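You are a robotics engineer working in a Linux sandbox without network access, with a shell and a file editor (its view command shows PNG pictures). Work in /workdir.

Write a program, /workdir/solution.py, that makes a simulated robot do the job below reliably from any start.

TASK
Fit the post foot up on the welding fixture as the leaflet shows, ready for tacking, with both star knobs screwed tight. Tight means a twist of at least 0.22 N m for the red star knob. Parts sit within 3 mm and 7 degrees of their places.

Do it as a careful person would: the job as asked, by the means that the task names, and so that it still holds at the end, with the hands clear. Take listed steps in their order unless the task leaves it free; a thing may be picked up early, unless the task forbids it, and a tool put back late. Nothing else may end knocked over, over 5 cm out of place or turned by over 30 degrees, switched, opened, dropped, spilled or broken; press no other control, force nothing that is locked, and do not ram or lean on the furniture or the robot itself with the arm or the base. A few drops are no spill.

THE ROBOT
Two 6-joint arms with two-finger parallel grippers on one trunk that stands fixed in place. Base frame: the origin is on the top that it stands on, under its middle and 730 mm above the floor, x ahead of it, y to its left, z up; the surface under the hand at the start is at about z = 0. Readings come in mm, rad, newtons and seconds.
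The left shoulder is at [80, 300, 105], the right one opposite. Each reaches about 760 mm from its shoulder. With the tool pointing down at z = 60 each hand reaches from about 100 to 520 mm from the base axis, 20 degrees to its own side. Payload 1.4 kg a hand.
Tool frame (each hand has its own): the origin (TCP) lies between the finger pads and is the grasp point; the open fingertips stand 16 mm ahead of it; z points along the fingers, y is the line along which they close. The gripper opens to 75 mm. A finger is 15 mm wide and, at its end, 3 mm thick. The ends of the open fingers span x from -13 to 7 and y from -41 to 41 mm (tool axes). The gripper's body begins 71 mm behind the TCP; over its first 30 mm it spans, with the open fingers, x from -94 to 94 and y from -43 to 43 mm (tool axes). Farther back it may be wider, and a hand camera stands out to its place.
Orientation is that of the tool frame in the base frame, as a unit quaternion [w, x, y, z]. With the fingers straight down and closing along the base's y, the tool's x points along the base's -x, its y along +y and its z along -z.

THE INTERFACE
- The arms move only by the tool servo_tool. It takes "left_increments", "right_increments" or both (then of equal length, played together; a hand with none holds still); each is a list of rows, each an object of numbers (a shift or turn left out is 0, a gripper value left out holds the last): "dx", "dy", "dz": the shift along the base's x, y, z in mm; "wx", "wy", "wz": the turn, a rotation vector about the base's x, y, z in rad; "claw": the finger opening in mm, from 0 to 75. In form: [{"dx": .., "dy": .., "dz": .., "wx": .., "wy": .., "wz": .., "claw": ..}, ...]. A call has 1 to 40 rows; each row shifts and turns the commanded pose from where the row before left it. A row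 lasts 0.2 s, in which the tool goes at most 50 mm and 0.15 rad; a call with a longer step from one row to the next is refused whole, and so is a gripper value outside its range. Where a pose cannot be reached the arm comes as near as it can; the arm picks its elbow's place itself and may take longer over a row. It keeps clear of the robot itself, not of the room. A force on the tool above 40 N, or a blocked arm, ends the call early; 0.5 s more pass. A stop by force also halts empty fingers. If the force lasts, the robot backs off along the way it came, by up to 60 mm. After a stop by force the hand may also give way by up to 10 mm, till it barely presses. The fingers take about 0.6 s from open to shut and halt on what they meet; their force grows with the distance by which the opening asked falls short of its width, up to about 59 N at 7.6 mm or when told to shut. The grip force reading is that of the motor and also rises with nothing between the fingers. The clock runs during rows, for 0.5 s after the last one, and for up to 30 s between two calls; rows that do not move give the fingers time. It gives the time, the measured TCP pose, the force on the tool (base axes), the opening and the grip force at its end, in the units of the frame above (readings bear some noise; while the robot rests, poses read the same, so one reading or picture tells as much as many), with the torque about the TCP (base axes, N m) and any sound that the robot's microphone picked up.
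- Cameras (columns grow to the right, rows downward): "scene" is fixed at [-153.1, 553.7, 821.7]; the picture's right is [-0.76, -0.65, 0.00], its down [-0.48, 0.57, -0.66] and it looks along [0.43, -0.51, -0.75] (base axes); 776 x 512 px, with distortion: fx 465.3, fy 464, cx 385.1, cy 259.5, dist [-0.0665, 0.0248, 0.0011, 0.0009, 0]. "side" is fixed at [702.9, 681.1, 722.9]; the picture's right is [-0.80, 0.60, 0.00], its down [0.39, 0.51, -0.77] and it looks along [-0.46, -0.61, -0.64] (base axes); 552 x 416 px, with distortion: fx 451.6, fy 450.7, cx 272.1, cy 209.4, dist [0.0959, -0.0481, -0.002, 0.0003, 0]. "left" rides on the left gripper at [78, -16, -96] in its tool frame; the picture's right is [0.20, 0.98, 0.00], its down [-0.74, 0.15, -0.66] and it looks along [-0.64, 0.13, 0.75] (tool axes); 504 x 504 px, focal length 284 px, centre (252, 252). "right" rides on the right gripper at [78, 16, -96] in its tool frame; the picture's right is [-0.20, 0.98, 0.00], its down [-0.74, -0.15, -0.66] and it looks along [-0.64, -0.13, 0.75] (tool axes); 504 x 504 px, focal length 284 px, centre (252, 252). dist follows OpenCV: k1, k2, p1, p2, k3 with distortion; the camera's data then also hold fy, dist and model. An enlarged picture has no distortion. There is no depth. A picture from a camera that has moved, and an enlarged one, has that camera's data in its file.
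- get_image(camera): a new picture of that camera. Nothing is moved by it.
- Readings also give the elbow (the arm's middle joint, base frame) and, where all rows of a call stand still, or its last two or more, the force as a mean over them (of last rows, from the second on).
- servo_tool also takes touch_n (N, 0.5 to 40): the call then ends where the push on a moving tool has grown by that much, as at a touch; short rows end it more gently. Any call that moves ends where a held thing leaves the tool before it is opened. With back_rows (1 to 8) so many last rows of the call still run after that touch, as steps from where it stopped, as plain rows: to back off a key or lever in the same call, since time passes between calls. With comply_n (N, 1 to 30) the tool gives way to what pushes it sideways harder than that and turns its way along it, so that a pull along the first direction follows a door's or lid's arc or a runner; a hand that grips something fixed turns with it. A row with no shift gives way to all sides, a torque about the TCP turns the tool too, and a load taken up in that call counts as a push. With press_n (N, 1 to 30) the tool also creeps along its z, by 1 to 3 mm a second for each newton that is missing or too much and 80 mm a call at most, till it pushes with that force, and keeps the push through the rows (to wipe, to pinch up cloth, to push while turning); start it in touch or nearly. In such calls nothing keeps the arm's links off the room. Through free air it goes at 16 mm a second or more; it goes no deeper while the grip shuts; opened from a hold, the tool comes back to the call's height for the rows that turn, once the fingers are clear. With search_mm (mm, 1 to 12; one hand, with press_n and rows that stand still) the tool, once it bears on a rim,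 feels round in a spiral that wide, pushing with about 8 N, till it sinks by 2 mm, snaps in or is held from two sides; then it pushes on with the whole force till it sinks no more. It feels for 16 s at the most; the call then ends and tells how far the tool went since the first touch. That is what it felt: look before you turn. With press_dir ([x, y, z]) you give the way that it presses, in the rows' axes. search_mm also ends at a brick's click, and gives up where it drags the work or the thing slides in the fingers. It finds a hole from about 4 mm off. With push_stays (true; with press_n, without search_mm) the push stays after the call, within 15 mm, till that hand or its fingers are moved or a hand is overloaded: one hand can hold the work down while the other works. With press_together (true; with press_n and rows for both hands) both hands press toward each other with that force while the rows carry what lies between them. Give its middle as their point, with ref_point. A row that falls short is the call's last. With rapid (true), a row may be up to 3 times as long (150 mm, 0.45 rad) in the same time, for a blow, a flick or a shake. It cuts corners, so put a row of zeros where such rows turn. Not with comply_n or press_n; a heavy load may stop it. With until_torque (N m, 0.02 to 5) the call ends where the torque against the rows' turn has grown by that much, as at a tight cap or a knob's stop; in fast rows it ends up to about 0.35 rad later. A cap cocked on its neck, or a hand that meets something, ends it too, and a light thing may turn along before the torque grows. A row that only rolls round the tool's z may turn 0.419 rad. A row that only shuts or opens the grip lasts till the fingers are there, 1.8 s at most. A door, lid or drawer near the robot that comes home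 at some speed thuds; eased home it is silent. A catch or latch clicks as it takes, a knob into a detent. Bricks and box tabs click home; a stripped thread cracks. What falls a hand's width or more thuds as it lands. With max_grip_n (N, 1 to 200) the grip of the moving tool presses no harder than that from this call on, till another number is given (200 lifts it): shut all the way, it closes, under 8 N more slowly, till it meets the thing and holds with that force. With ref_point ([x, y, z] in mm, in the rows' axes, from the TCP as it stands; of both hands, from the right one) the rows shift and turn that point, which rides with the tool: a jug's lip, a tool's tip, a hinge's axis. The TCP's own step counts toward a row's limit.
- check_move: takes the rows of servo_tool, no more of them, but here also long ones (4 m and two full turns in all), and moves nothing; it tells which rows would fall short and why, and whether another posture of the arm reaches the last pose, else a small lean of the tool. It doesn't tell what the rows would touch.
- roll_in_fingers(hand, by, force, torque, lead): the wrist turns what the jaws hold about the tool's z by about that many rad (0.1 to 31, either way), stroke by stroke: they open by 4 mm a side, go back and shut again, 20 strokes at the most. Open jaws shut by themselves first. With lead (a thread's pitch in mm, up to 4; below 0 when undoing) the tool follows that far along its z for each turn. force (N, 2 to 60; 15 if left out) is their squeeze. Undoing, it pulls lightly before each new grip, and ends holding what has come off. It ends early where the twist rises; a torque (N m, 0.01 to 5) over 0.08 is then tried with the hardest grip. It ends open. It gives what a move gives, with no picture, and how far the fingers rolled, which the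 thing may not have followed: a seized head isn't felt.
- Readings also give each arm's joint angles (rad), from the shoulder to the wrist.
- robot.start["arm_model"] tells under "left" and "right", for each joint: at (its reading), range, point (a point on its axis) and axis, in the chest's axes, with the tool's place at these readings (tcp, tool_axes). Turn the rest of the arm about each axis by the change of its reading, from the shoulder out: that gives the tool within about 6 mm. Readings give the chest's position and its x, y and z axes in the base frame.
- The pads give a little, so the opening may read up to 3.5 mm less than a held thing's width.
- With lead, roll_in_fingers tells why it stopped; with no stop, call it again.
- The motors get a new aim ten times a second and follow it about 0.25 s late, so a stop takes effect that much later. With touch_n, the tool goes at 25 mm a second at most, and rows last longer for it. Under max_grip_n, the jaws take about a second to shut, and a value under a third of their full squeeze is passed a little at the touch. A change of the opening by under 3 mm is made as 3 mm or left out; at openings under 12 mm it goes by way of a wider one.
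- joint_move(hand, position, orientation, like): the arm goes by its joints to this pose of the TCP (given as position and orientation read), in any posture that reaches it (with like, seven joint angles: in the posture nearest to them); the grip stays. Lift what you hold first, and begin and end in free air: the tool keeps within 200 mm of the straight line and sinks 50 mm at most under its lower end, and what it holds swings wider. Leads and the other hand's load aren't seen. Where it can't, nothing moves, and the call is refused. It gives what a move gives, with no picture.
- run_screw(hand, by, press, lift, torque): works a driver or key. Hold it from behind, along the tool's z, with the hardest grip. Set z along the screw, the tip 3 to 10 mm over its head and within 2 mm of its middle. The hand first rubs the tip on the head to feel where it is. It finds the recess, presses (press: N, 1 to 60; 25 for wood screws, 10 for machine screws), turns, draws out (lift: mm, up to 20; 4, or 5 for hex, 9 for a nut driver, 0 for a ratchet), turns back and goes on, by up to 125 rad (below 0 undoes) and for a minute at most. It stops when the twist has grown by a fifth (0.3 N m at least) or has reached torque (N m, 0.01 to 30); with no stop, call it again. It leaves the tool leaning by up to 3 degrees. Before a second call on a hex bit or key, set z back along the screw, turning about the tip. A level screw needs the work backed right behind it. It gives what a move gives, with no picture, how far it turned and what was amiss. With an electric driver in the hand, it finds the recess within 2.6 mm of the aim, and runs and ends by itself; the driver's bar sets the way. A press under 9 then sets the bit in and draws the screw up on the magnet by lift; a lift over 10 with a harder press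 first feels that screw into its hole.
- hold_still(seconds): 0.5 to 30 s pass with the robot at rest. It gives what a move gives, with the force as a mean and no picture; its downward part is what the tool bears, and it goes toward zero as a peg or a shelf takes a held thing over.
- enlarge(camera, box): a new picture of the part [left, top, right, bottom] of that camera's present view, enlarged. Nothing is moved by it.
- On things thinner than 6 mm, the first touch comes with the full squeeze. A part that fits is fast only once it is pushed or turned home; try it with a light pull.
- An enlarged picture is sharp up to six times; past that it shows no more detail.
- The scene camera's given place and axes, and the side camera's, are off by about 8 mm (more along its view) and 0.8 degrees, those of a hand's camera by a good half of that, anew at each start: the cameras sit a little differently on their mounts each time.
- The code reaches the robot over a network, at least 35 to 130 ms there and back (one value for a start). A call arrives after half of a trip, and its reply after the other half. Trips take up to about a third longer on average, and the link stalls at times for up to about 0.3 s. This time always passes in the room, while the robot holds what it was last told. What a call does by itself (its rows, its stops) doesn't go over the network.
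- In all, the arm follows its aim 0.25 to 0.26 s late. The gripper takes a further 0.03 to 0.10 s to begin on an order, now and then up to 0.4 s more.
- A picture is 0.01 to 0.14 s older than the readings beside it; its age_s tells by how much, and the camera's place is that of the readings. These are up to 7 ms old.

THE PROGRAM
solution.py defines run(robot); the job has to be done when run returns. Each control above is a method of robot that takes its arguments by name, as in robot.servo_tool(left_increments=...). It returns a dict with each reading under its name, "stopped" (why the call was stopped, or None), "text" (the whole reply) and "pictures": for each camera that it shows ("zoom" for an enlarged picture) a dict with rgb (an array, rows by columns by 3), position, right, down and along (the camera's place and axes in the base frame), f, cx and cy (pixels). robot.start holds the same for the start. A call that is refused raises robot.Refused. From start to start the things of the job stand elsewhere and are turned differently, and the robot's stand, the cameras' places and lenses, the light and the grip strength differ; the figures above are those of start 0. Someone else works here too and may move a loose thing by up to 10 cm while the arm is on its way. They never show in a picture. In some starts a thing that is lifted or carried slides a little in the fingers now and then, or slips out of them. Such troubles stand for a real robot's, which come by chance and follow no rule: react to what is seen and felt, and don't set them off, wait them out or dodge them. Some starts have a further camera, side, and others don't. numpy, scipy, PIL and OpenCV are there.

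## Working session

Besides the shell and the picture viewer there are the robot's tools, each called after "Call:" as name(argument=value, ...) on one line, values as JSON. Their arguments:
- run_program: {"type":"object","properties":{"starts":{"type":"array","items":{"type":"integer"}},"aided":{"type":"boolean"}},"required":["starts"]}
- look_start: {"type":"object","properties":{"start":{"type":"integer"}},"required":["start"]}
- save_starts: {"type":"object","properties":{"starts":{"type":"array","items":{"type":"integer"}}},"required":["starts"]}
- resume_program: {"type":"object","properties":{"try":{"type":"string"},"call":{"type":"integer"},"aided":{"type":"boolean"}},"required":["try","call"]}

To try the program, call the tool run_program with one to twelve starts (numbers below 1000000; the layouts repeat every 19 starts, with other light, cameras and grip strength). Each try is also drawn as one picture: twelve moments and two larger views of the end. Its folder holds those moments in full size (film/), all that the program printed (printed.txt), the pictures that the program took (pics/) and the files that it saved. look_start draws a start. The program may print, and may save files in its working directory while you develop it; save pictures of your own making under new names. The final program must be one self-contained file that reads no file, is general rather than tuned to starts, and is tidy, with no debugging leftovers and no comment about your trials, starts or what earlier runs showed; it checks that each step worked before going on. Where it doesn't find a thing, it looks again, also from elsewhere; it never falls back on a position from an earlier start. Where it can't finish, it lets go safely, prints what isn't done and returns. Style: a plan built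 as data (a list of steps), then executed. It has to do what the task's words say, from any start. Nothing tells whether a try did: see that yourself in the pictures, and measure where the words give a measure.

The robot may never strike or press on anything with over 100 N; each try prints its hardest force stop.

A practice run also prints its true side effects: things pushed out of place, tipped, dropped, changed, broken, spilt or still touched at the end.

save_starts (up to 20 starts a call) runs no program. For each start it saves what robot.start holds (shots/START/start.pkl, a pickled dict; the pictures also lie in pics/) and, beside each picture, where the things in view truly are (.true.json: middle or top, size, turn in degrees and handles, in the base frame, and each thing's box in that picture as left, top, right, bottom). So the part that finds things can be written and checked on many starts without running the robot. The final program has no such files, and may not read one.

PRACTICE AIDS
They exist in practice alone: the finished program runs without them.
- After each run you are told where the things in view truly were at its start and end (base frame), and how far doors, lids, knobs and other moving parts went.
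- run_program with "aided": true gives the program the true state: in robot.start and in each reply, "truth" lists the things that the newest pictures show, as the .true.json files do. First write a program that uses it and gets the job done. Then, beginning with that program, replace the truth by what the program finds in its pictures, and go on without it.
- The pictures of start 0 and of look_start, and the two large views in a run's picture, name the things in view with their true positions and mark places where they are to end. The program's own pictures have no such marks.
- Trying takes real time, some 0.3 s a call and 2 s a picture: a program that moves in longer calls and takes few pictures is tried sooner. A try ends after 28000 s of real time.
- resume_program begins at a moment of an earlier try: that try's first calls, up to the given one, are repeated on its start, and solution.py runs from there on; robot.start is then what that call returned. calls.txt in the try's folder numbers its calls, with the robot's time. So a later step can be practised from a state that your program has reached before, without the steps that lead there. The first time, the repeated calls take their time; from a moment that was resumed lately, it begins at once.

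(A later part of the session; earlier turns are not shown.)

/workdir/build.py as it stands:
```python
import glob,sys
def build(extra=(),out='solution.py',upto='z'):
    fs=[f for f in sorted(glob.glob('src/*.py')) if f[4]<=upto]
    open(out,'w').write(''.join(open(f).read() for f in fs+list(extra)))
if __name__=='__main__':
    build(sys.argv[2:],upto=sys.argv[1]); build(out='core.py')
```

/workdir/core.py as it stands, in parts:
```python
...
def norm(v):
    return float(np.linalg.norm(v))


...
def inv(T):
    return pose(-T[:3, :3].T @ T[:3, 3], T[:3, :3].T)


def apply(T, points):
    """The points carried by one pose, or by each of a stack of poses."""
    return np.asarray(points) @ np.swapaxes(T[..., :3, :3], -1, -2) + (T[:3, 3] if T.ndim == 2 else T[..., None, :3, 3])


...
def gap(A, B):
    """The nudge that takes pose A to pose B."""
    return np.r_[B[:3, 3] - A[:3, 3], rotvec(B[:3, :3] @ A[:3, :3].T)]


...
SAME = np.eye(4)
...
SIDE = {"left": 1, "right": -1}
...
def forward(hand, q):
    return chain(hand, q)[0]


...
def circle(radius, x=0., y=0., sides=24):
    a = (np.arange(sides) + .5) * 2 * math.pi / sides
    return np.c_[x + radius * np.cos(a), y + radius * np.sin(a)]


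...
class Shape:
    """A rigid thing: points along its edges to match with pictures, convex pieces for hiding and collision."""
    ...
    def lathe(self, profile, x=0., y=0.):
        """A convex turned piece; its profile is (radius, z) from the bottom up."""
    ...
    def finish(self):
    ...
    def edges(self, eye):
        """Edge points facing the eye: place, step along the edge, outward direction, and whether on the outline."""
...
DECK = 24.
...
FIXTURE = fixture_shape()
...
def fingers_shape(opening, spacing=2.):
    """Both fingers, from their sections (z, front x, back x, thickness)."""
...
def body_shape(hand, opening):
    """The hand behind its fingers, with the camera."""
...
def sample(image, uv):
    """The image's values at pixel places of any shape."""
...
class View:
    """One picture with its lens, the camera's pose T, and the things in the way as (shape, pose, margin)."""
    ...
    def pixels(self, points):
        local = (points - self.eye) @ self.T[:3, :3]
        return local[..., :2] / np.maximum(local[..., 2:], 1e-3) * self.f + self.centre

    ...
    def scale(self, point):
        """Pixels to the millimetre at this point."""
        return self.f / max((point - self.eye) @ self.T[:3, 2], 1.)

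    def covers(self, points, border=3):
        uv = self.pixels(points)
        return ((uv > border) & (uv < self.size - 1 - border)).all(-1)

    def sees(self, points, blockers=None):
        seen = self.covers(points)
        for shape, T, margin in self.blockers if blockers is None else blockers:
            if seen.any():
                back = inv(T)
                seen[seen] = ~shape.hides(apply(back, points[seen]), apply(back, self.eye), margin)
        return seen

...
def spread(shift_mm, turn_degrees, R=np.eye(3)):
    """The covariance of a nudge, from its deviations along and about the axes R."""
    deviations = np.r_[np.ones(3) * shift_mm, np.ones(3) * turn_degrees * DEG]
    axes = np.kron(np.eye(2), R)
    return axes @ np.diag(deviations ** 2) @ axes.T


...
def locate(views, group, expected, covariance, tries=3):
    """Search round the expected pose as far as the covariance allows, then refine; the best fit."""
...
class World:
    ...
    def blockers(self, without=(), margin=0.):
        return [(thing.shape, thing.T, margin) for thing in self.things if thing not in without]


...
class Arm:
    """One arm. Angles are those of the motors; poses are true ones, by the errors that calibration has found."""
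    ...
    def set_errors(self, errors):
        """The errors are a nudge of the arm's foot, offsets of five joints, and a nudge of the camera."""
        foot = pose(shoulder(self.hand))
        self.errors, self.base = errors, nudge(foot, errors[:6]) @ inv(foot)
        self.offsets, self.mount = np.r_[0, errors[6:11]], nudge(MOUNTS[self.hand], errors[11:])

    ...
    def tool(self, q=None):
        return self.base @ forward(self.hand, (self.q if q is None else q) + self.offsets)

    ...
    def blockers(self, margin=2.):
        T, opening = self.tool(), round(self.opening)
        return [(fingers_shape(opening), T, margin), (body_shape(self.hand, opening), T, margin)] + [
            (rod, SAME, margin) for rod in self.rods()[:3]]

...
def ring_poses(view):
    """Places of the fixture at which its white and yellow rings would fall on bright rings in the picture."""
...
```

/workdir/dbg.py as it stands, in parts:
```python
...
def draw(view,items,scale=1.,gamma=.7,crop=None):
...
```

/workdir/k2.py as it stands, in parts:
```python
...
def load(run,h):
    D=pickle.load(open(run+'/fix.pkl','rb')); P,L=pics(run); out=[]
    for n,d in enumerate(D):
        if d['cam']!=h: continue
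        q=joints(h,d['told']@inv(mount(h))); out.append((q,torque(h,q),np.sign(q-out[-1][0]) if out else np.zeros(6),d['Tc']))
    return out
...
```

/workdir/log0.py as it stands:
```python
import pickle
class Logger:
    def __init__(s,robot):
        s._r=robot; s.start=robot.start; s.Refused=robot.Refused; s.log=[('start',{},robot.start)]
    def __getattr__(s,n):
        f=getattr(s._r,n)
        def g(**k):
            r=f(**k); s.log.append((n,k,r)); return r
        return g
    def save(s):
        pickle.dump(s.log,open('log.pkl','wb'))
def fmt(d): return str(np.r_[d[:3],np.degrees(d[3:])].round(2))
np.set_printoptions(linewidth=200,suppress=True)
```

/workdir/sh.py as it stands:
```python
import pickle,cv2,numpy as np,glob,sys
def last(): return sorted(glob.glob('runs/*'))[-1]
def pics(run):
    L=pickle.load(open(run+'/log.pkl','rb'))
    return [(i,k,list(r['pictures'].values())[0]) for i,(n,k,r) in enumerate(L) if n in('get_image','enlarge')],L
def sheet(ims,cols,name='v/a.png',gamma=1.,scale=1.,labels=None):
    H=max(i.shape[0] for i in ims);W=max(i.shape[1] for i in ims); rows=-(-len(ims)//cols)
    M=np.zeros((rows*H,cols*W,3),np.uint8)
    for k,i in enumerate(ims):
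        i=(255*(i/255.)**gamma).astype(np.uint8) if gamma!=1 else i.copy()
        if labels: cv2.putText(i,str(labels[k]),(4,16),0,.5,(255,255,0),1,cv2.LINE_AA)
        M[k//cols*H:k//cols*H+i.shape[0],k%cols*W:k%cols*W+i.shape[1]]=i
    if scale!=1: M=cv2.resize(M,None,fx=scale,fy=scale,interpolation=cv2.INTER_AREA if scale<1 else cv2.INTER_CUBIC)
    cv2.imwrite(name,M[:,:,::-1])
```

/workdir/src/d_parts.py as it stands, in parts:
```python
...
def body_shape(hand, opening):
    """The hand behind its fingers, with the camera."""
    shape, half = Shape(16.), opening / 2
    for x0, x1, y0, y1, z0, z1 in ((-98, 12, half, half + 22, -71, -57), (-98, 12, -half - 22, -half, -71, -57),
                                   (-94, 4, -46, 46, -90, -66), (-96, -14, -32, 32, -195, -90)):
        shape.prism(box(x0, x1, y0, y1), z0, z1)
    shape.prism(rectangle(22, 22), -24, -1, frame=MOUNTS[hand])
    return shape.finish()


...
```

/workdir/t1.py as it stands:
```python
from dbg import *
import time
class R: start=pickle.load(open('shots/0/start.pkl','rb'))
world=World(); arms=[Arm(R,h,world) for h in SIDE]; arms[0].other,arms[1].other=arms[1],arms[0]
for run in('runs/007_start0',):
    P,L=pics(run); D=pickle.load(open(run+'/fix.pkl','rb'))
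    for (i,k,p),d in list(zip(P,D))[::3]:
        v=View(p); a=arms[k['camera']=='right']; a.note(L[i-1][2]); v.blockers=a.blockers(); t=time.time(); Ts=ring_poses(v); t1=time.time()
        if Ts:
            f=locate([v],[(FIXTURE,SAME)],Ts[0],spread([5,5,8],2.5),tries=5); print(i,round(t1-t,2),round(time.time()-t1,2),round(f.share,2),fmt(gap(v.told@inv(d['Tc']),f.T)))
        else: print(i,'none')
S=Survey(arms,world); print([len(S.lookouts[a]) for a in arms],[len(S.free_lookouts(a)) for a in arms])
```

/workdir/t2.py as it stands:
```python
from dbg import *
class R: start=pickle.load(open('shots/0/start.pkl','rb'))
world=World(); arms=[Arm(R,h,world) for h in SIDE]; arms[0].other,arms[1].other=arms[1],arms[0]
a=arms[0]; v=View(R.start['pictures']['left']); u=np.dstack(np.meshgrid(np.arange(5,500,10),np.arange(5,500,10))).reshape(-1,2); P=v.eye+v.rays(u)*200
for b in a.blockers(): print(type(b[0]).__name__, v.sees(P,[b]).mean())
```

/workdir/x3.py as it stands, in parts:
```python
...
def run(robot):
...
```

```bash
cd /workdir; sed -i 's/shape.prism(rectangle(22, 22), -24, -1, frame=MOUNTS\[hand\])/shape.prism(rectangle(24, 24), -26, -8, frame=MOUNTS[hand])/' src/d_parts.py; python3 build.py z log0.py x3.py; python3 t2.py; python3 t1.py
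```

```text
Shape 0.8152
Shape 0.7336
Rod 1.0
Rod 1.0
Rod 1.0
3 0.09 0.1 0.79 [ 0.05  0.06 -0.05  0.02 -0.02  0.  ]
9 0.05 0.12 0.85 [ 0.14  0.02 -0.17  0.06 -0.07  0.01]
15 0.05 0.11 0.88 [ 0.04  0.   -0.05  0.02 -0.01  0.01]
21 0.05 0.11 0.85 [ 0.07 -0.02 -0.06  0.   -0.02 -0.01]
27 0.05 0.11 0.89 [ 0.02 -0.01 -0.05  0.    0.   -0.01]
33 none
39 0.05 0.11 0.89 [ 0.02 -0.   -0.02  0.02 -0.   -0.01]
45 0.04 0.09 0.88 [ 0.01 -0.02 -0.01  0.03  0.04  0.01]
51 0.05 0.11 0.88 [-0.01 -0.01 -0.03  0.02 -0.05 -0.01]
57 0.05 0.12 0.91 [ 0.01 -0.01  0.01 -0.   -0.    0.01]
65 none
71 0.05 0.09 0.77 [ 0.2  -0.03 -0.09 -0.03  0.03  0.03]
77 0.04 0.08 0.83 [ 0.01 -0.04 -0.08 -0.   -0.02  0.01]
83 0.05 0.12 0.87 [ 0.04 -0.06 -0.07 -0.03 -0.05  0.01]
89 0.05 0.11 0.86 [ 0.01 -0.06 -0.12 -0.02 -0.05  0.02]
95 0.05 0.09 0.8 [ 0.04  0.01  0.01 -0.01 -0.    0.02]
101 0.05 0.1 0.88 [-0.03  0.06  0.05 -0.    0.   -0.02]
107 0.05 0.08 0.83 [ 0.08  0.01 -0.09 -0.01 -0.03 -0.01]
113 0.05 0.08 0.76 [ 0.01 -0.03 -0.04 -0.   -0.01 -0.02]
119 none
[945, 945] [801, 801]
```

Call:
run_program(starts=[0,3,5], aided=true)

```text
start 0: the program ran to its end; ended at 280 s after 87 calls; force stops 0; side effects: none; picture: runs/013_start0/film.png
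truly, at the start (base frame, mm): slotted sole plate middle [420.0, -320.0, 18.0], turned -90.0 degrees; crown plate middle [420.0, -460.0, 17.0], turned -90.0 degrees; socket pipe middle [402.0, -62.0, 43.0], turned -85.0 degrees; rest bar middle [190.0, 440.0, 14.0], turned -87.0 degrees; locating pin middle [576.0, 173.0, 24.0], turned -176.0 degrees; heel post middle [397.0, 32.0, 21.0], turned 91.0 degrees; clamp strap middle [485.0, 299.0, 6.0], turned -63.0 degrees; gusset plate middle [272.0, -479.0, 31.0], turned -90.0 degrees; cheek plate middle [272.0, -330.0, 40.0], turned -90.0 degrees; web plate middle [272.0, -408.0, 36.0], turned -90.0 degrees; rest bar middle [99.0, 24.0, 14.0], turned 115.0 degrees; locating pin middle [150.0, 321.0, 24.0], turned 100.0 degrees; heel post middle [364.0, 427.0, 21.0], turned 104.0 degrees; clamp strap middle [163.0, 111.0, 6.0], turned -154.0 degrees; gusset plate middle [328.0, -479.0, 31.0], turned -90.0 degrees; cheek plate middle [328.0, -330.0, 40.0], turned -90.0 degrees
truly, at the end (base frame, mm): slotted sole plate middle [420.0, -320.0, 18.0], turned -90.0 degrees; crown plate middle [420.0, -460.0, 17.0], turned -90.0 degrees; socket pipe middle [402.0, -62.0, 43.0], turned -85.0 degrees; rest bar middle [190.0, 440.0, 14.0], turned -87.0 degrees; locating pin middle [576.0, 173.0, 24.0], turned -176.0 degrees; heel post middle [397.0, 32.0, 21.0], turned 91.0 degrees; clamp strap middle [485.0, 299.0, 6.0], turned -63.0 degrees; gusset plate middle [272.0, -479.0, 31.0], turned -90.0 degrees; cheek plate middle [272.0, -330.0, 40.0], turned -90.0 degrees; web plate middle [272.0, -408.0, 36.0], turned -90.0 degrees; rest bar middle [99.0, 24.0, 14.0], turned 115.0 degrees; locating pin middle [150.0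, 321.0, 24.0], turned 100.0 degrees; heel post middle [364.0, 427.0, 21.0], turned 104.0 degrees; clamp strap middle [163.0, 111.0, 6.0], turned -154.0 degrees; gusset plate middle [328.0, -479.0, 31.0], turned -90.0 degrees; cheek plate middle [328.0, -330.0, 40.0], turned -90.0 degrees
fixture [327.01 -44.45  24.     0.     0.     6.23] 3 20.251445770263672
left 12 [ 0.2  0.3 -3.2] [ 0.2 -1.4  0.3  0.9 -0.1 -1.2 -0.2  6.5] [ 1.3  0.1 -0.3] 85.54387736320496
right 19 [ 0.4  4.5 -3.9] [-0.3 -0.3  0.1  0.  -0.6  0.5  1.5 -3.4] [-3.6  3.5 -2.1] 162.06996607780457
fixture [306.62 -64.83  24.     0.     0.    -0.18] 35 15 243.42616510391235 4.314828953

start 3: the program crashed; ended at 3 s after 1 calls; force stops 0; side effects: none; picture: runs/013_start3/film.png
truly, at the start (base frame, mm): slotted sole plate middle [370.0, -70.0, 18.0], turned -90.0 degrees; crown plate middle [371.0, -208.0, 17.0], turned -86.0 degrees; socket pipe middle [348.0, 94.0, 43.0], turned -59.0 degrees; rest bar middle [428.0, 346.0, 14.0], turned -17.0 degrees; locating pin middle [83.0, 500.0, 24.0], turned 79.0 degrees; heel post middle [470.0, 588.0, 21.0], turned -78.0 degrees; clamp strap middle [332.0, 541.0, 8.0], turned -113.0 degrees; gusset plate middle [222.0, -229.0, 31.0], turned -90.0 degrees; cheek plate middle [222.0, -80.0, 40.0], turned -90.0 degrees; web plate middle [222.0, -158.0, 36.0], turned -90.0 degrees; rest bar middle [160.0, 554.0, 17.0], turned 81.0 degrees; locating pin middle [423.0, 564.0, 24.0], turned -130.0 degrees; heel post middle [412.0, 513.0, 21.0], turned -7.0 degrees; clamp strap middle [125.0, 408.0, 6.0], turned -22.0 degrees; gusset plate middle [278.0, -229.0, 31.0], turned -90.0 degrees; cheek plate middle [278.0, -80.0,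 40.0], turned -90.0 degrees
truly, at the end (base frame, mm): slotted sole plate middle [370.0, -70.0, 18.0], turned -90.0 degrees; crown plate middle [371.0, -208.0, 17.0], turned -86.0 degrees; socket pipe middle [348.0, 94.0, 43.0], turned -59.0 degrees; rest bar middle [428.0, 346.0, 14.0], turned -17.0 degrees; locating pin middle [83.0, 500.0, 24.0], turned 79.0 degrees; heel post middle [470.0, 588.0, 21.0], turned -78.0 degrees; clamp strap middle [332.0, 541.0, 8.0], turned -113.0 degrees; gusset plate middle [222.0, -229.0, 31.0], turned -90.0 degrees; cheek plate middle [222.0, -80.0, 40.0], turned -90.0 degrees; web plate middle [222.0, -158.0, 36.0], turned -90.0 degrees; rest bar middle [160.0, 554.0, 17.0], turned 81.0 degrees; locating pin middle [423.0, 564.0, 24.0], turned -130.0 degrees; heel post middle [412.0, 513.0, 21.0], turned -7.0 degrees; clamp strap middle [125.0, 408.0, 6.0], turned -22.0 degrees; gusset plate middle [278.0, -229.0, 31.0], turned -90.0 degrees; cheek plate middle [278.0, -80.0, 40.0], turned -90.0 degrees
Traceback (most recent call last):
  File "solution.py", line 1171, in run
    S.find_fixture(); print('fixture',fmt(gap(SAME,world.fixture.T)),len(S.views),time.time()-t0)
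    ~~~~~~~~~~~~~~^^
  File "solution.py", line 1099, in find_fixture
    view = self.take(arm, arm.solve(T))
  File "solution.py", line 1091, in take
    arm.other.stand_by()
    ~~~~~~~~~~~~~~~~~~^^
  File "solution.py", line 938, in stand_by
    self.travel(q)
    ~~~~~~~~~~~^^^
  File "solution.py", line 932, in travel
    self.follow(self.route(q, max(self.opening, claw or 0)), claw, landing)
    ~~~~~~~~~~~^^^^^^^^^^^^^^^^^^^^^^^^^^^^^^^^^^^^^^^^^^^^^^^^^^^^^^^^^^^^
  File "solution.py", line 889, in follow
    raise Trouble(f"the {self.hand} arm was stopped: {stopped}")
<run_path>.Trouble: the right arm was stopped: stopped in row 10 (right hand): the arm was blocked (hand on something outside); the commanded pose is now the measured one

start 5: the program crashed; ended at 118 s after 38 calls; force stops 0; side effects: none; picture: runs/013_start5/film.png
truly, at the start (base frame, mm): slotted sole plate middle [420.0, -420.0, 18.0], turned -90.0 degrees; crown plate middle [420.0, -560.0, 17.0], turned -90.0 degrees; socket pipe middle [473.0, -139.0, 43.0], turned -96.0 degrees; rest bar middle [381.0, 300.0, 14.0], turned 54.0 degrees; locating pin middle [96.0, 95.0, 24.0], turned -121.0 degrees; heel post middle [276.0, 325.0, 21.0], turned -127.0 degrees; clamp strap middle [421.0, 196.0, 10.0], turned -8.0 degrees; gusset plate middle [272.0, -579.0, 31.0], turned -90.0 degrees; cheek plate middle [272.0, -430.0, 40.0], turned -90.0 degrees; web plate middle [272.0, -508.0, 36.0], turned -90.0 degrees; rest bar middle [110.0, 26.0, 14.0], turned -116.0 degrees; locating pin middle [88.0, -106.0, 24.0], turned 78.0 degrees; heel post middle [443.0, -76.0, 21.0], turned 58.0 degrees; clamp strap middle [487.0, 6.0, 6.0], turned -78.0 degrees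; gusset plate middle [328.0, -579.0, 31.0], turned -90.0 degrees; cheek plate middle [328.0, -430.0, 40.0], turned -90.0 degrees
truly, at the end (base frame, mm): slotted sole plate middle [420.0, -420.0, 18.0], turned -90.0 degrees; crown plate middle [420.0, -560.0, 17.0], turned -90.0 degrees; socket pipe middle [473.0, -139.0, 43.0], turned -96.0 degrees; rest bar middle [381.0, 300.0, 14.0], turned 54.0 degrees; locating pin middle [96.0, 95.0, 24.0], turned -121.0 degrees; heel post middle [276.0, 325.0, 21.0], turned -127.0 degrees; clamp strap middle [421.0, 196.0, 10.0], turned -8.0 degrees; gusset plate middle [272.0, -579.0, 31.0], turned -90.0 degrees; cheek plate middle [272.0, -430.0, 40.0], turned -90.0 degrees; web plate middle [272.0, -508.0, 36.0], turned -90.0 degrees; rest bar middle [110.0, 26.0, 14.0], turned -116.0 degrees; locating pin middle [88.0, -106.0, 24.0], turned 78.0 degrees; heel post middle [443.0, -76.0, 21.0], turned 58.0 degrees; clamp strap middle [487.0, 6.0, 6.0], turned -78.0 degrees; gusset plate middle [328.0, -579.0, 31.0], turned -90.0 degrees; cheek plate middle [328.0, -430.0, 40.0], turned -90.0 degrees
fixture [ 297.48 -167.5    24.      0.      0.     -6.43] 2 11.695398807525635
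Traceback (most recent call last):
  File "solution.py", line 1174, in run
    S.calibrate(arm); print(arm.hand,len(S.views),arm.errors[:3].round(1),np.degrees(arm.errors[3:11]).round(1),arm.errors[11:14].round(1),time.time()-t0)
    ~~~~~~~~~~~^^^^^
  File "solution.py", line 1123, in calibrate
    raise Trouble(f"the {arm.hand} arm could not be calibrated")
<run_path>.Trouble: the left arm could not be calibrated
```

View /workdir/runs/013_start3/film.png

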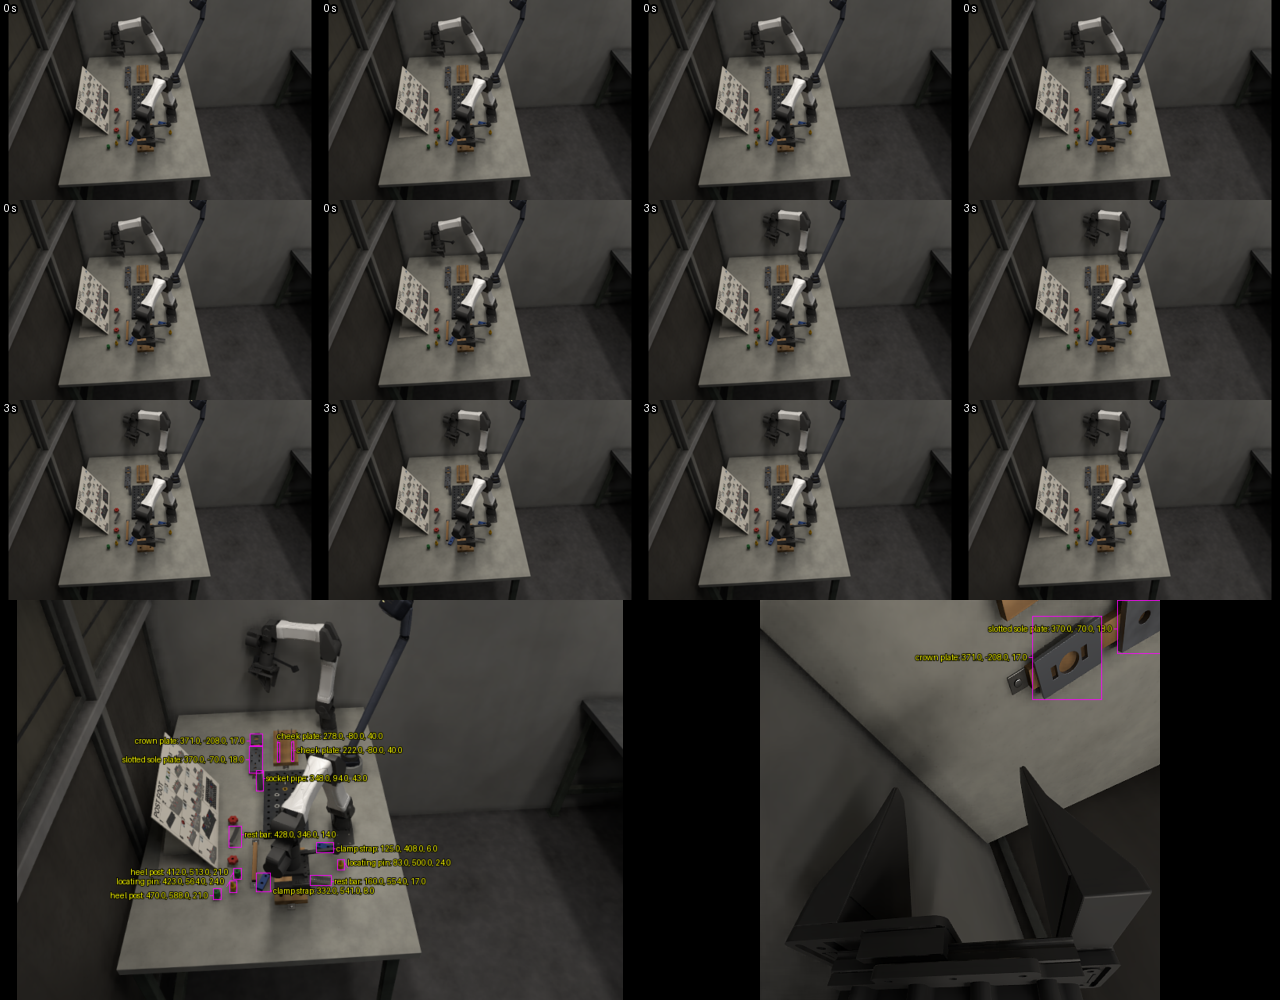

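```bash
cd /workdir; cat runs/013_start3/calls.txt | cut -c1-600; python3 - <<'E'
import pickle,numpy as np
for s in range(19):
    r=pickle.load(open(f'shots/{s}/start.pkl','rb')); print(s,np.round(r['left_position']),np.round(r['right_position']),list(r['pictures']),np.round(r['pictures']['scene']['position']))
E
```

```text
1 2.5 s servo_tool
0 [398. 295. 118.] [ 219. -509.  125.] ['scene', 'right', 'left', 'side'] [-153.  554.  822.]
1 [397. 295. 114.] [ 162. -537.  122.] ['scene', 'right', 'left', 'side'] [-219.  450.  808.]
2 [398. 294. 114.] [ 398. -295.  122.] ['scene', 'right', 'left', 'side'] [ 121.  773. 1200.]
3 [186. 629. 110.] [ 398. -294.  123.] ['scene', 'right', 'left', 'side'] [ 213. 1518. 1280.]
4 [230. 501. 114.] [ 398. -295.  122.] ['scene', 'right', 'left', 'side'] [-124.  882. 1200.]
5 [398. 294. 108.] [ 398. -294.  121.] ['scene', 'right', 'left', 'side'] [ 207.  750. 1206.]
6 [398. 295. 114.] [ 186. -630.  117.] ['scene', 'right', 'left', 'side'] [-157.  972. 1376.]
7 [397. 294. 115.] [ 398. -295.  122.] ['scene', 'right', 'left', 'side'] [ 705.  946. 1131.]
8 [398. 295. 115.] [ 214. -511.  122.] ['scene', 'right', 'left', 'side'] [   9.  885. 1089.]
9 [397. 294. 120.] [ 399. -294.  122.] ['scene', 'right', 'left', 'side'] [-29. 432. 911.]
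10 [397. 294. 114.] [ 398. -295.  122.] ['scene', 'right', 'left', 'side'] [-289. 1349. 1303.]
11 [398. 294. 113.] [ 398. -295.  122.] ['scene', 'right', 'left', 'side'] [-68. 609. 771.]
12 [398. 294. 114.] [ 397. -295.  122.] ['scene', 'right', 'left', 'side'] [ 671. -444.  915.]
13 [395. 294. 118.] [ 398. -296.  122.] ['scene', 'right', 'left', 'side'] [-104.  639.  932.]
14 [217. 617. 110.] [ 397. -296.  122.] ['scene', 'right', 'left', 'side'] [-112. -180.  986.]
15 [398. 294. 114.] [ 399. -295.  122.] ['scene', 'right', 'left', 'side'] [-192.  740.  802.]
16 [398. 294. 115.] [ 397. -295.  122.] ['scene', 'right', 'left', 'side'] [-402. 1208. 1438.]
17 [397. 294. 115.] [ 398. -296.  122.] ['scene', 'right', 'left', 'side'] [ 667. 1005. 1175.]
18 [398. 294. 115.] [ 399. -295.  122.] ['scene', 'right', 'left', 'side'] [ 644. -384.  896.]
```

```bash
cd /workdir; cat > t3.py <<'E'
from dbg import *
C={0:-330,1:-330,8:-330,2:-430,5:-430,6:-430,9:-430,11:-430,3:-80,10:-80,14:-80,16:-80,17:-80,4:-180,18:-180,7:-230,12:-230,13:-230,15:-230}
X={3:250,16:200}
ims=[]
for s in (0,3,10,16,6,12):
    r=pickle.load(open(f'shots/{s}/start.pkl','rb')); v=View(r['pictures']['scene'])
    x,y=np.meshgrid(np.arange(600,-600,-4.),np.arange(1100,-600,-4.),indexing='ij')
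    im=sample(v.rgb,v.pixels(np.dstack([x+X.get(s,300)+5,y+C[s]+265,0*x]))).copy()
    for g in range(-500,1101,100): im[::10,min((1100-g)//4,im.shape[1]-1)]=(255,255,0) if g else (255,0,0)
    for g in range(-500,601,100): im[(600-g)//4,::10]=(255,255,0) if g else (255,0,0)
    ims.append(im)
sheet(ims,3,gamma=.7,labels=[0,3,10,16,6,12])
E
python3 t3.py
```

```text
(no output)
```

View /workdir/v/a.png

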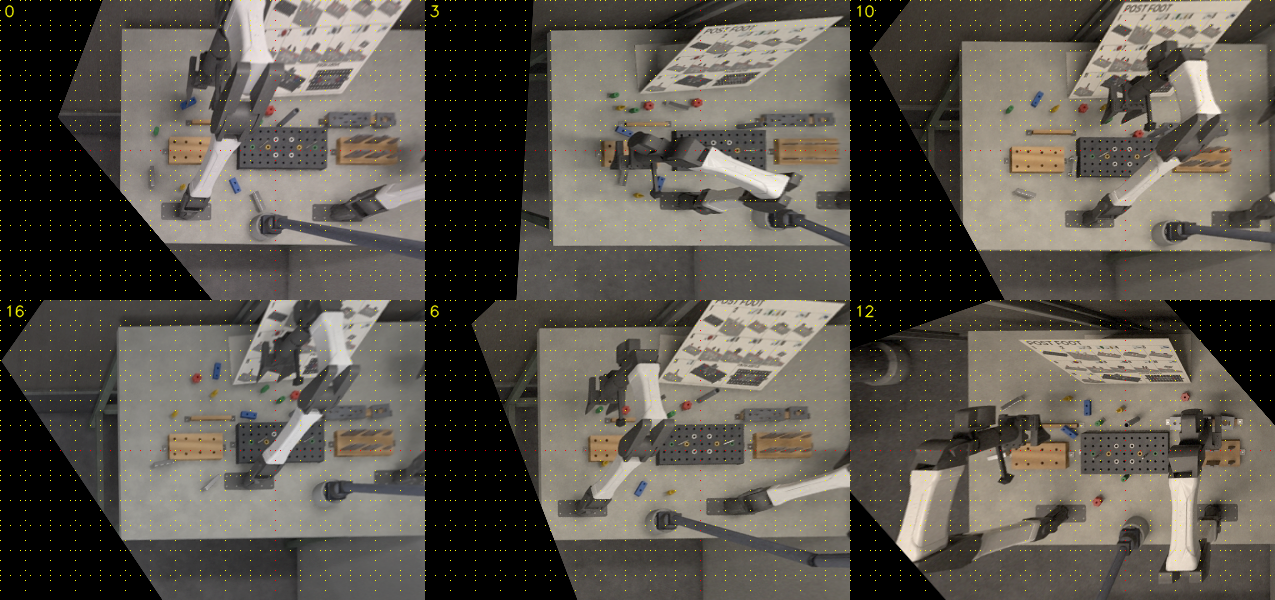

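```bash
cd /workdir; sed -i 's/np.arange(1100,-600,-4.)/np.arange(300,-1400,-4.)/; s/range(-500,1101,100): im\[::10,min((1100-g)/range(-1300,301,100): im[::10,min((300-g)/; s/(0,3,10,16,6,12)/(0,3,10,16,6,7)/; s/\[0,3,10,16,6,12\]/[0,3,10,16,6,7]/' t3.py; python3 t3.py
```

```text
(no output)
```

View /workdir/v/a.png

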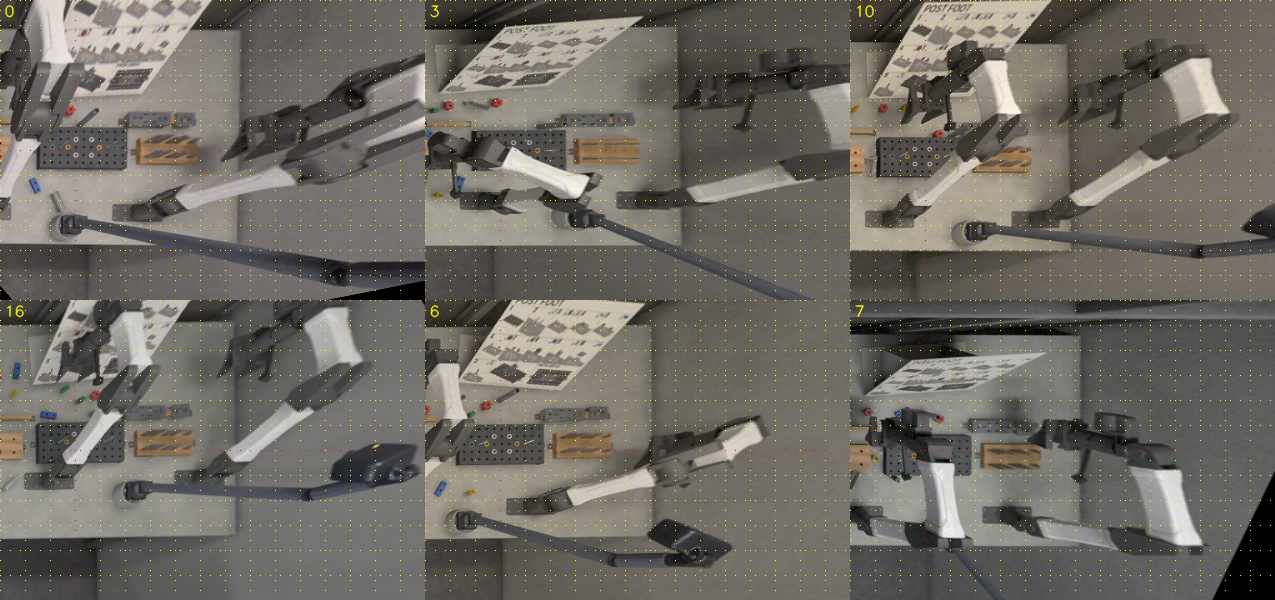

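```bash
cd /workdir; cat > sv.py <<'E'
from dbg import *
def load(run,s=None):
    D=pickle.load(open(run+'/survey.pkl','rb')); s=int(run.split('start')[-1])%19
    class R: start=pickle.load(open(f'shots/{s}/start.pkl','rb'))
    world=World(); arms=[Arm(R,h,world) for h in SIDE]; arms[0].other,arms[1].other=arms[1],arms[0]
    for a,e in zip(arms,D['errors']): a.set_errors(e)
    V=[]
    for d in D['views']:
        v=View(d['pic']); a=arms[d['hand']=='right']; a.q=d['q']; a.other.q=d['oq']; a.opening=d['opening']; v.arm=a; v.q=d['q']; v.opening=d['opening']; v.T=a.tool()@a.mount; v.hands=v.blockers=a.blockers()+a.other.blockers(6); V.append(v)
    D['truth']={(t['name'],tuple(np.round(t['middle']))):t for t in D['truth'] if 'middle' in t}
    return D,V,world,arms
E
python3 - <<'E'
from sv import *
D=pickle.load(open('runs/013_start5/survey.pkl','rb')); print(D['truth'][:1])
D,V,w,arms=load('runs/013_start5')
sheet([draw(v,[(FIXTURE,D['F'])]) for v in V[:12]],4,scale=.6)
E
```

```text
[{'name': 'slotted sole plate', 'centre': [420.0, -420.0, 18.0], 'size': [160.0, 50.0, 8.0], 'yaw': -90.0, 'tilt': 0, 'foot_top_z': [14.0, 22.0]}]
```

View /workdir/v/a.png

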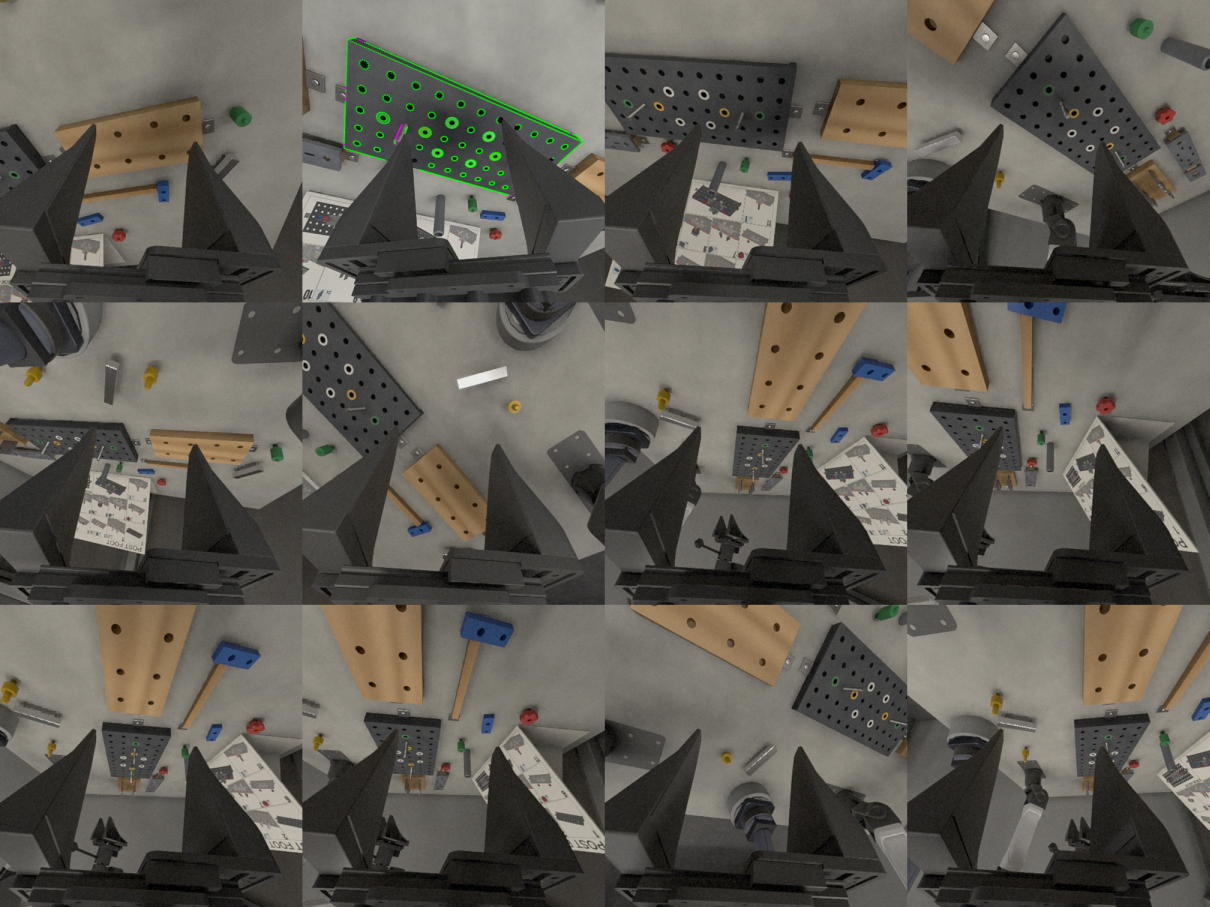

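```bash
cd /workdir; python3 - <<'E'
from sv import *
D,V,w,arms=load('runs/013_start5')
print(D['errors'][0].round(2))
for v in V[2:6]:
    P=apply(D['F'],FIXTURE.samples[::10,:3]); print(v.covers(P).mean().round(2),[v.sees(P,[b]).mean().round(2) for b in v.blockers], fmt(gap(v.T,v.told)))
E
```

```text
[  0.71   3.28  -4.7    0.     0.01   0.01  -0.02   0.05   0.04  -0.    -0.05   9.44 -10.    -3.55  -0.     0.01   0.  ]
0.93 [np.float64(0.91), np.float64(0.0), np.float64(0.93), np.float64(0.93), np.float64(0.93), np.float64(0.93), np.float64(0.93), np.float64(0.93), np.float64(0.93), np.float64(0.93)] [14.92 -1.35  2.91 -3.36 -2.86 -2.95]
1.0 [np.float64(0.83), np.float64(0.0), np.float64(1.0), np.float64(1.0), np.float64(1.0), np.float64(1.0), np.float64(1.0), np.float64(1.0), np.float64(1.0), np.float64(1.0)] [  4.23 -34.14  11.2   -3.14  -2.17  -3.1 ]
1.0 [np.float64(0.87), np.float64(0.0), np.float64(1.0), np.float64(1.0), np.float64(1.0), np.float64(1.0), np.float64(1.0), np.float64(1.0), np.float64(1.0), np.float64(1.0)] [ 7.59 -4.3  13.62 -3.2  -0.32 -2.78]
0.6 [np.float64(0.6), np.float64(0.0), np.float64(0.6), np.float64(0.6), np.float64(0.6), np.float64(0.6), np.float64(0.6), np.float64(0.6), np.float64(0.6), np.float64(0.6)] [-0.24  5.98  4.92 -3.06 -4.24 -2.73]
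```

```bash
cd /workdir; python3 - <<'E'
from sv import *
D,V,w,arms=load('runs/013_start5')
print(fmt(gap(SAME,D['F'])),D['errors'][1].round(2))
for h,q,c,i in D['sightings']:
    k=[n for n,v in enumerate(V) if np.allclose(v.q,q)][0]; v=V[k]
    print(h,k,fmt(gap(SAME,v.told@inv(c))),fmt(gap(v.T,D['F']@c)))
for k,v in enumerate(V):
    v.T=v.told; v.blockers=[(fingers_shape(75),forward(v.arm.hand,v.q),2)]
    Ts=ring_poses(v)
    if Ts:
        f=locate([v],[(FIXTURE,SAME)],Ts[0],spread([5,5,8],2.5),tries=5); print(k,fmt(gap(SAME,Ts[0])),round(f.share,2),int(f.length),fmt(gap(SAME,f.T)))
E
```

```text
[ 292.15 -174.75   24.      0.      0.     -0.87] [-0.18 -2.91  1.17  0.01  0.01 -0.    0.01  0.02  0.03  0.01 -0.09  0.81 -1.02 -0.51 -0.    0.   -0.  ]
right 1 [ 307.91 -162.56   31.      1.35   -3.07   -6.08] [ 0.01 -0.03  0.02 -0.    0.01  0.  ]
left 3 [ 290.25 -218.01   46.51   -3.22   -2.53   -4.06] [ 2.49 -1.01  0.34  0.09  0.34  0.1 ]
left 5 [ 302.99 -191.31   55.46   -2.59   -4.02   -3.42] [-0.96  1.36 -3.66 -0.44 -0.24 -0.17]
left 10 [ 270.59 -225.23   55.23   -2.85   -0.51   -3.61] [-1.33  1.74  0.65  0.05  0.03 -0.1 ]
1 [ 313.5  -158.5    24.      0.      0.     -6.63] 0.94 2870 [ 307.91 -162.55   31.      1.34   -3.06   -6.09]
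2 [ 312.75 -213.25   24.      0.      0.     -3.9 ] 0.42 1090 [ 307.21 -205.74   33.79   -4.1    -4.71   -4.5 ]
3 [ 287.25 -208.     24.      0.      0.     -3.22] 0.56 1274 [ 292.17 -191.18   42.34   -3.38   -1.61   -4.19]
5 [ 324.   -218.5    24.      0.      0.     -3.81] 0.28 554 [ 316.26 -216.61   18.31   -3.66   -1.67   -3.95]
10 [ 282.   -239.5    24.      0.      0.     -3.81] 0.34 713 [ 275.96 -231.55   26.24   -5.99    2.35   -5.52]
```

```bash
cd /workdir; cat >> sv.py <<'E'
def mosaic(V,F,z,x0,x1,y0,y1,res):
    x,y=np.meshgrid(np.arange(x1,x0,-res),np.arange(y1,y0,-res),indexing='ij'); P=apply(F,np.dstack([x,y,0*x+z-DECK]).reshape(-1,3))
    best=np.zeros(len(P)); out=np.zeros((len(P),3),np.uint8)
    for v in V:
        uv=v.pixels(P); d=P-v.eye; w=v.covers(P)*(uv[:,1]<215)*(-d[:,2]/np.linalg.norm(d,axis=1))**4
        m=w>best; best[m]=w[m]; out[m]=sample(v.rgb,uv[m])
    return out.reshape(x.shape+(3,))
E
python3 - <<'E'
from sv import *
D,V,w,arms=load('runs/013_start0')
im=mosaic(V,D['F'],12,-300,320,-620,620,1.)
for g in range(-600,601,100): im[::10,620-g]=(255,255,0) if g else (255,0,0)
for g in range(-200,301,100): im[320-g,::10]=(255,255,0) if g else (255,0,0)
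sheet([im],1,gamma=.8)
for h,q,c,i in D['sightings']:
    k=[n for n,v in enumerate(V) if np.allclose(v.q,q)][0]; v=V[k]
    print(h,k,fmt(gap(v.T,D['F']@c)))
E
```

```text
left 2 [ 0.52 -0.3  -2.93 -0.33 -0.19  0.17]
left 5 [1.02 0.03 0.34 0.18 0.28 0.14]
left 6 [-1.32  0.44 -0.4   0.11 -0.12 -0.23]
left 7 [-0.7   0.16  0.11 -0.02 -0.08  0.05]
left 8 [-0.61 -0.04 -0.73 -0.16 -0.23 -0.06]
left 9 [ 0.48  1.01  0.08 -0.11  0.01 -0.11]
left 10 [ 0.67  0.25  0.06  0.04  0.05 -0.06]
left 11 [ 0.45 -0.73 -0.05  0.22  0.18 -0.15]
right 12 [ 0.3   0.03 -0.27  0.02  0.01 -0.11]
right 13 [-0.11 -1.81 -0.06  0.03 -0.08  0.33]
right 14 [-1.09  0.02 -0.3  -0.07 -0.26 -0.02]
right 15 [ 0.29  0.74 -0.4   0.02  0.11  0.11]
right 16 [ 0.76  0.03 -0.14 -0.03  0.1   0.01]
right 17 [-0.25 -0.41 -0.54  0.15 -0.11 -0.02]
right 18 [-0.02 -0.06  0.02 -0.    0.01 -0.08]
```

View /workdir/v/a.png

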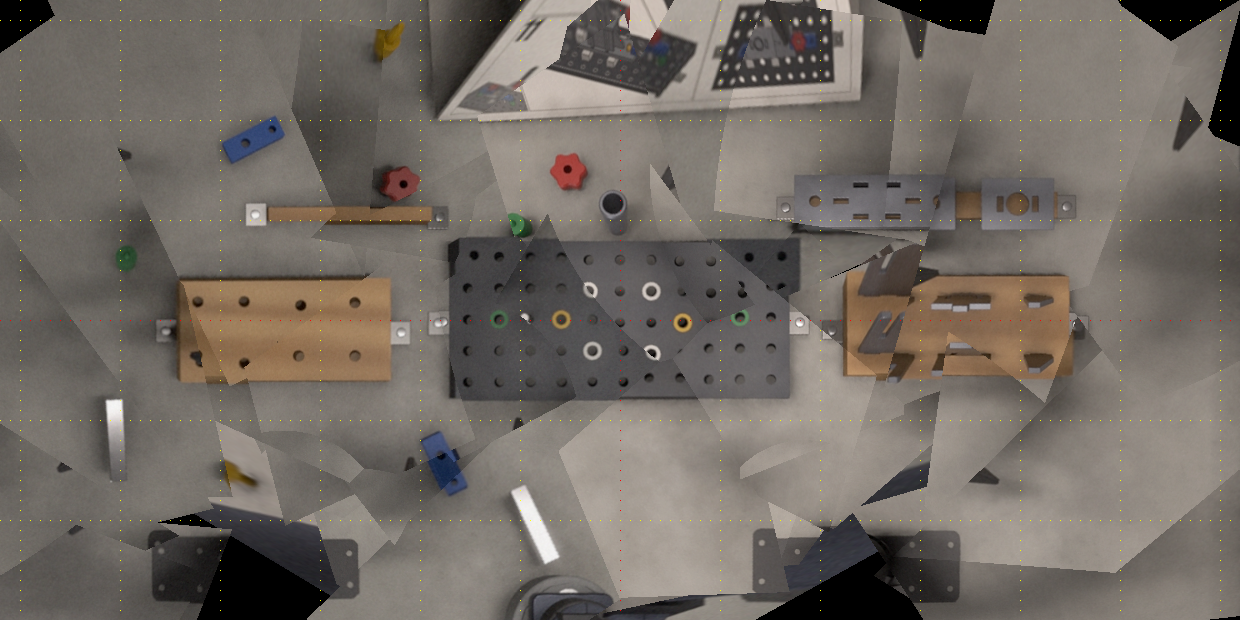

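```bash
cd /workdir; cat m5.py | head -40; python3 - <<'E'
from sv import *
D,V,w,arms=load('runs/013_start0')
ims=[]
for v in (V[22],V[30]):
    a=v.arm; T=a.tool(v.q); v.blockers=[]
    ims.append(draw(v,[([(fingers_shape(75),SAME),(body_shape(a.hand,75),SAME)][:1],T)],scale=1.3,gamma=.45)[200:])
sheet(ims,2)
E
```

```text
from dbg import *
import inspect
dflt=lambda f:{k:v.default for k,v in inspect.signature(f).parameters.items()}
def fingers(opening=75,f0=6.5,b0=-5,t0=3,f1=7,b1=-24,t1=7,f2=7,b2=-50,t2=15,f3=7,b3=-66,t3=21,y0=0,z0=16,z1=-10,u1=7,u2=15,u3=21):
    s=Shape(2.)
    for sg in(1,-1):
        s.loft([[(f,sg*(opening/2+y0),z),(f,sg*(opening/2+t),z),(b,sg*(opening/2+u),z),(b,sg*(opening/2+y0),z)] for z,f,b,t,u in((z0,f0,b0,t0,t0),(z1,f1,b1,t1,u1),(-40,f2,b2,t2,u2),(-55,f3,b3,t3,u3))])
    return s.finish()
def body(w=56,l=100,z0=-71,z1=-88,xc=-44,R=29,c=10,cd=12):
    s=Shape(2.).prism(rectangle(88,l,-40),z1,z0).lathe([(R,-150),(R,z1)],xc,0)
    return s.finish()
rd=lambda r,h: pose(r[h+'_position'],from_quaternion(r[h+'_orientation']))
if __name__=='__main__':
    P,L=pics('runs/009_start0'); O=[];F=fingers(); ims=[]
    for n in (0,2,4,6,8):
        i,k,p=P[n]; r=[x[2] for x in L[:i] if 'left_position' in x[2]][-1]
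        v=View(p); T=rd(r,'left'); T=nudge(T,np.r_[0,0,0,np.radians((1.3,-3,-6))])
        ft=locate([v],[(F,np.eye(4))],T,spread(9,2)); print(round(ft.share,2),fmt(gap(T,ft.T)))
        O.append((v,ft.T,spread(9,2)))
    for st in range(0,19):
        r=pickle.load(open(f'shots/{st}/start.pkl','rb'))
        for h in('left','right'):
            v=View(r['pictures'][h]); v.T=inv(rd(r,h))@v.told
            ft=locate([v],[(F,np.eye(4))],np.eye(4),spread(3,.5)); print(round(ft.share,2),ft.T[:3,3].round(1),end=' ')
            O.append((v,ft.T,spread(3,.5)))
    d,Ts=fitdims(fingers,dflt(fingers),'f0 b0 t0 f1 b1 t1 f2 b2 t2 f3 b3 t3 y0 z0 z1 u1 u2 u3'.split(),O,rounds=(6,5,4,3,2,2),sd=2.5)
    G=np.array([gap(np.eye(4),T) for T in Ts[5:]]); print(fmt(G[::2].mean(0)),fmt(G[::2].std(0)),fmt(G[1::2].mean(0)),fmt(G[1::2].std(0)))
    sheet([draw(O[k][0],[(fingers(**d),Ts[k])],1.25) for k in (0,1,2,5,6,9)],3)
```

View /workdir/v/a.png

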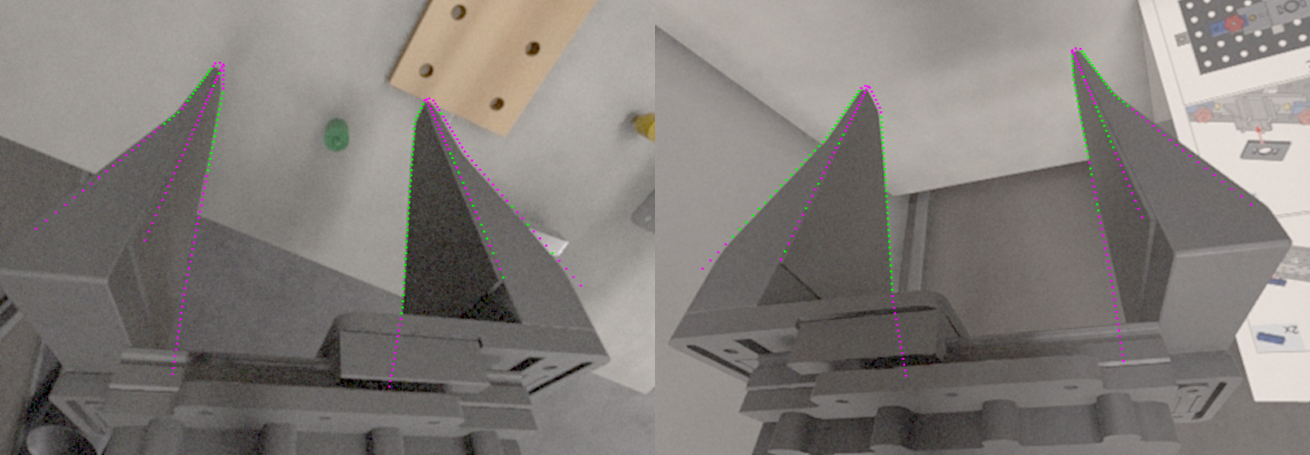

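```bash
cd /workdir; python3 - <<'E'
from sv import *
ims=[]
for s,cam in ((0,'scene'),(7,'scene'),(18,'scene'),(9,'side'),(12,'side'),(11,'scene')):
    r=pickle.load(open(f'shots/{s}/start.pkl','rb')); v=View(r['pictures'][cam])
    sh=Shape(4.).lathe([(52,0),(52,30)]).lathe([(32,30),(32,95)]).finish()
    k=2.6/v.scale(np.zeros(3))*.5
    im=cv2.resize((255*(v.rgb/255.)**.6).astype(np.uint8),None,fx=k,fy=k,interpolation=cv2.INTER_CUBIC)
    P=np.r_[sh.edges(v.eye)[:,:3],[(0,0,z) for z in range(0,400,10)],[(-z*.3,0,z) for z in range(0,400,20)]]
    for p in v.pixels(P)*k: cv2.circle(im,tuple(int(x) for x in p),1,(0,255,0),-1)
    c=v.pixels(np.array([0,0,100.]))*k
    ims.append(cv2.getRectSubPix(im,(400,400),tuple(float(x) for x in c)))
sheet(ims,3)
E
```

```text
(no output)
```

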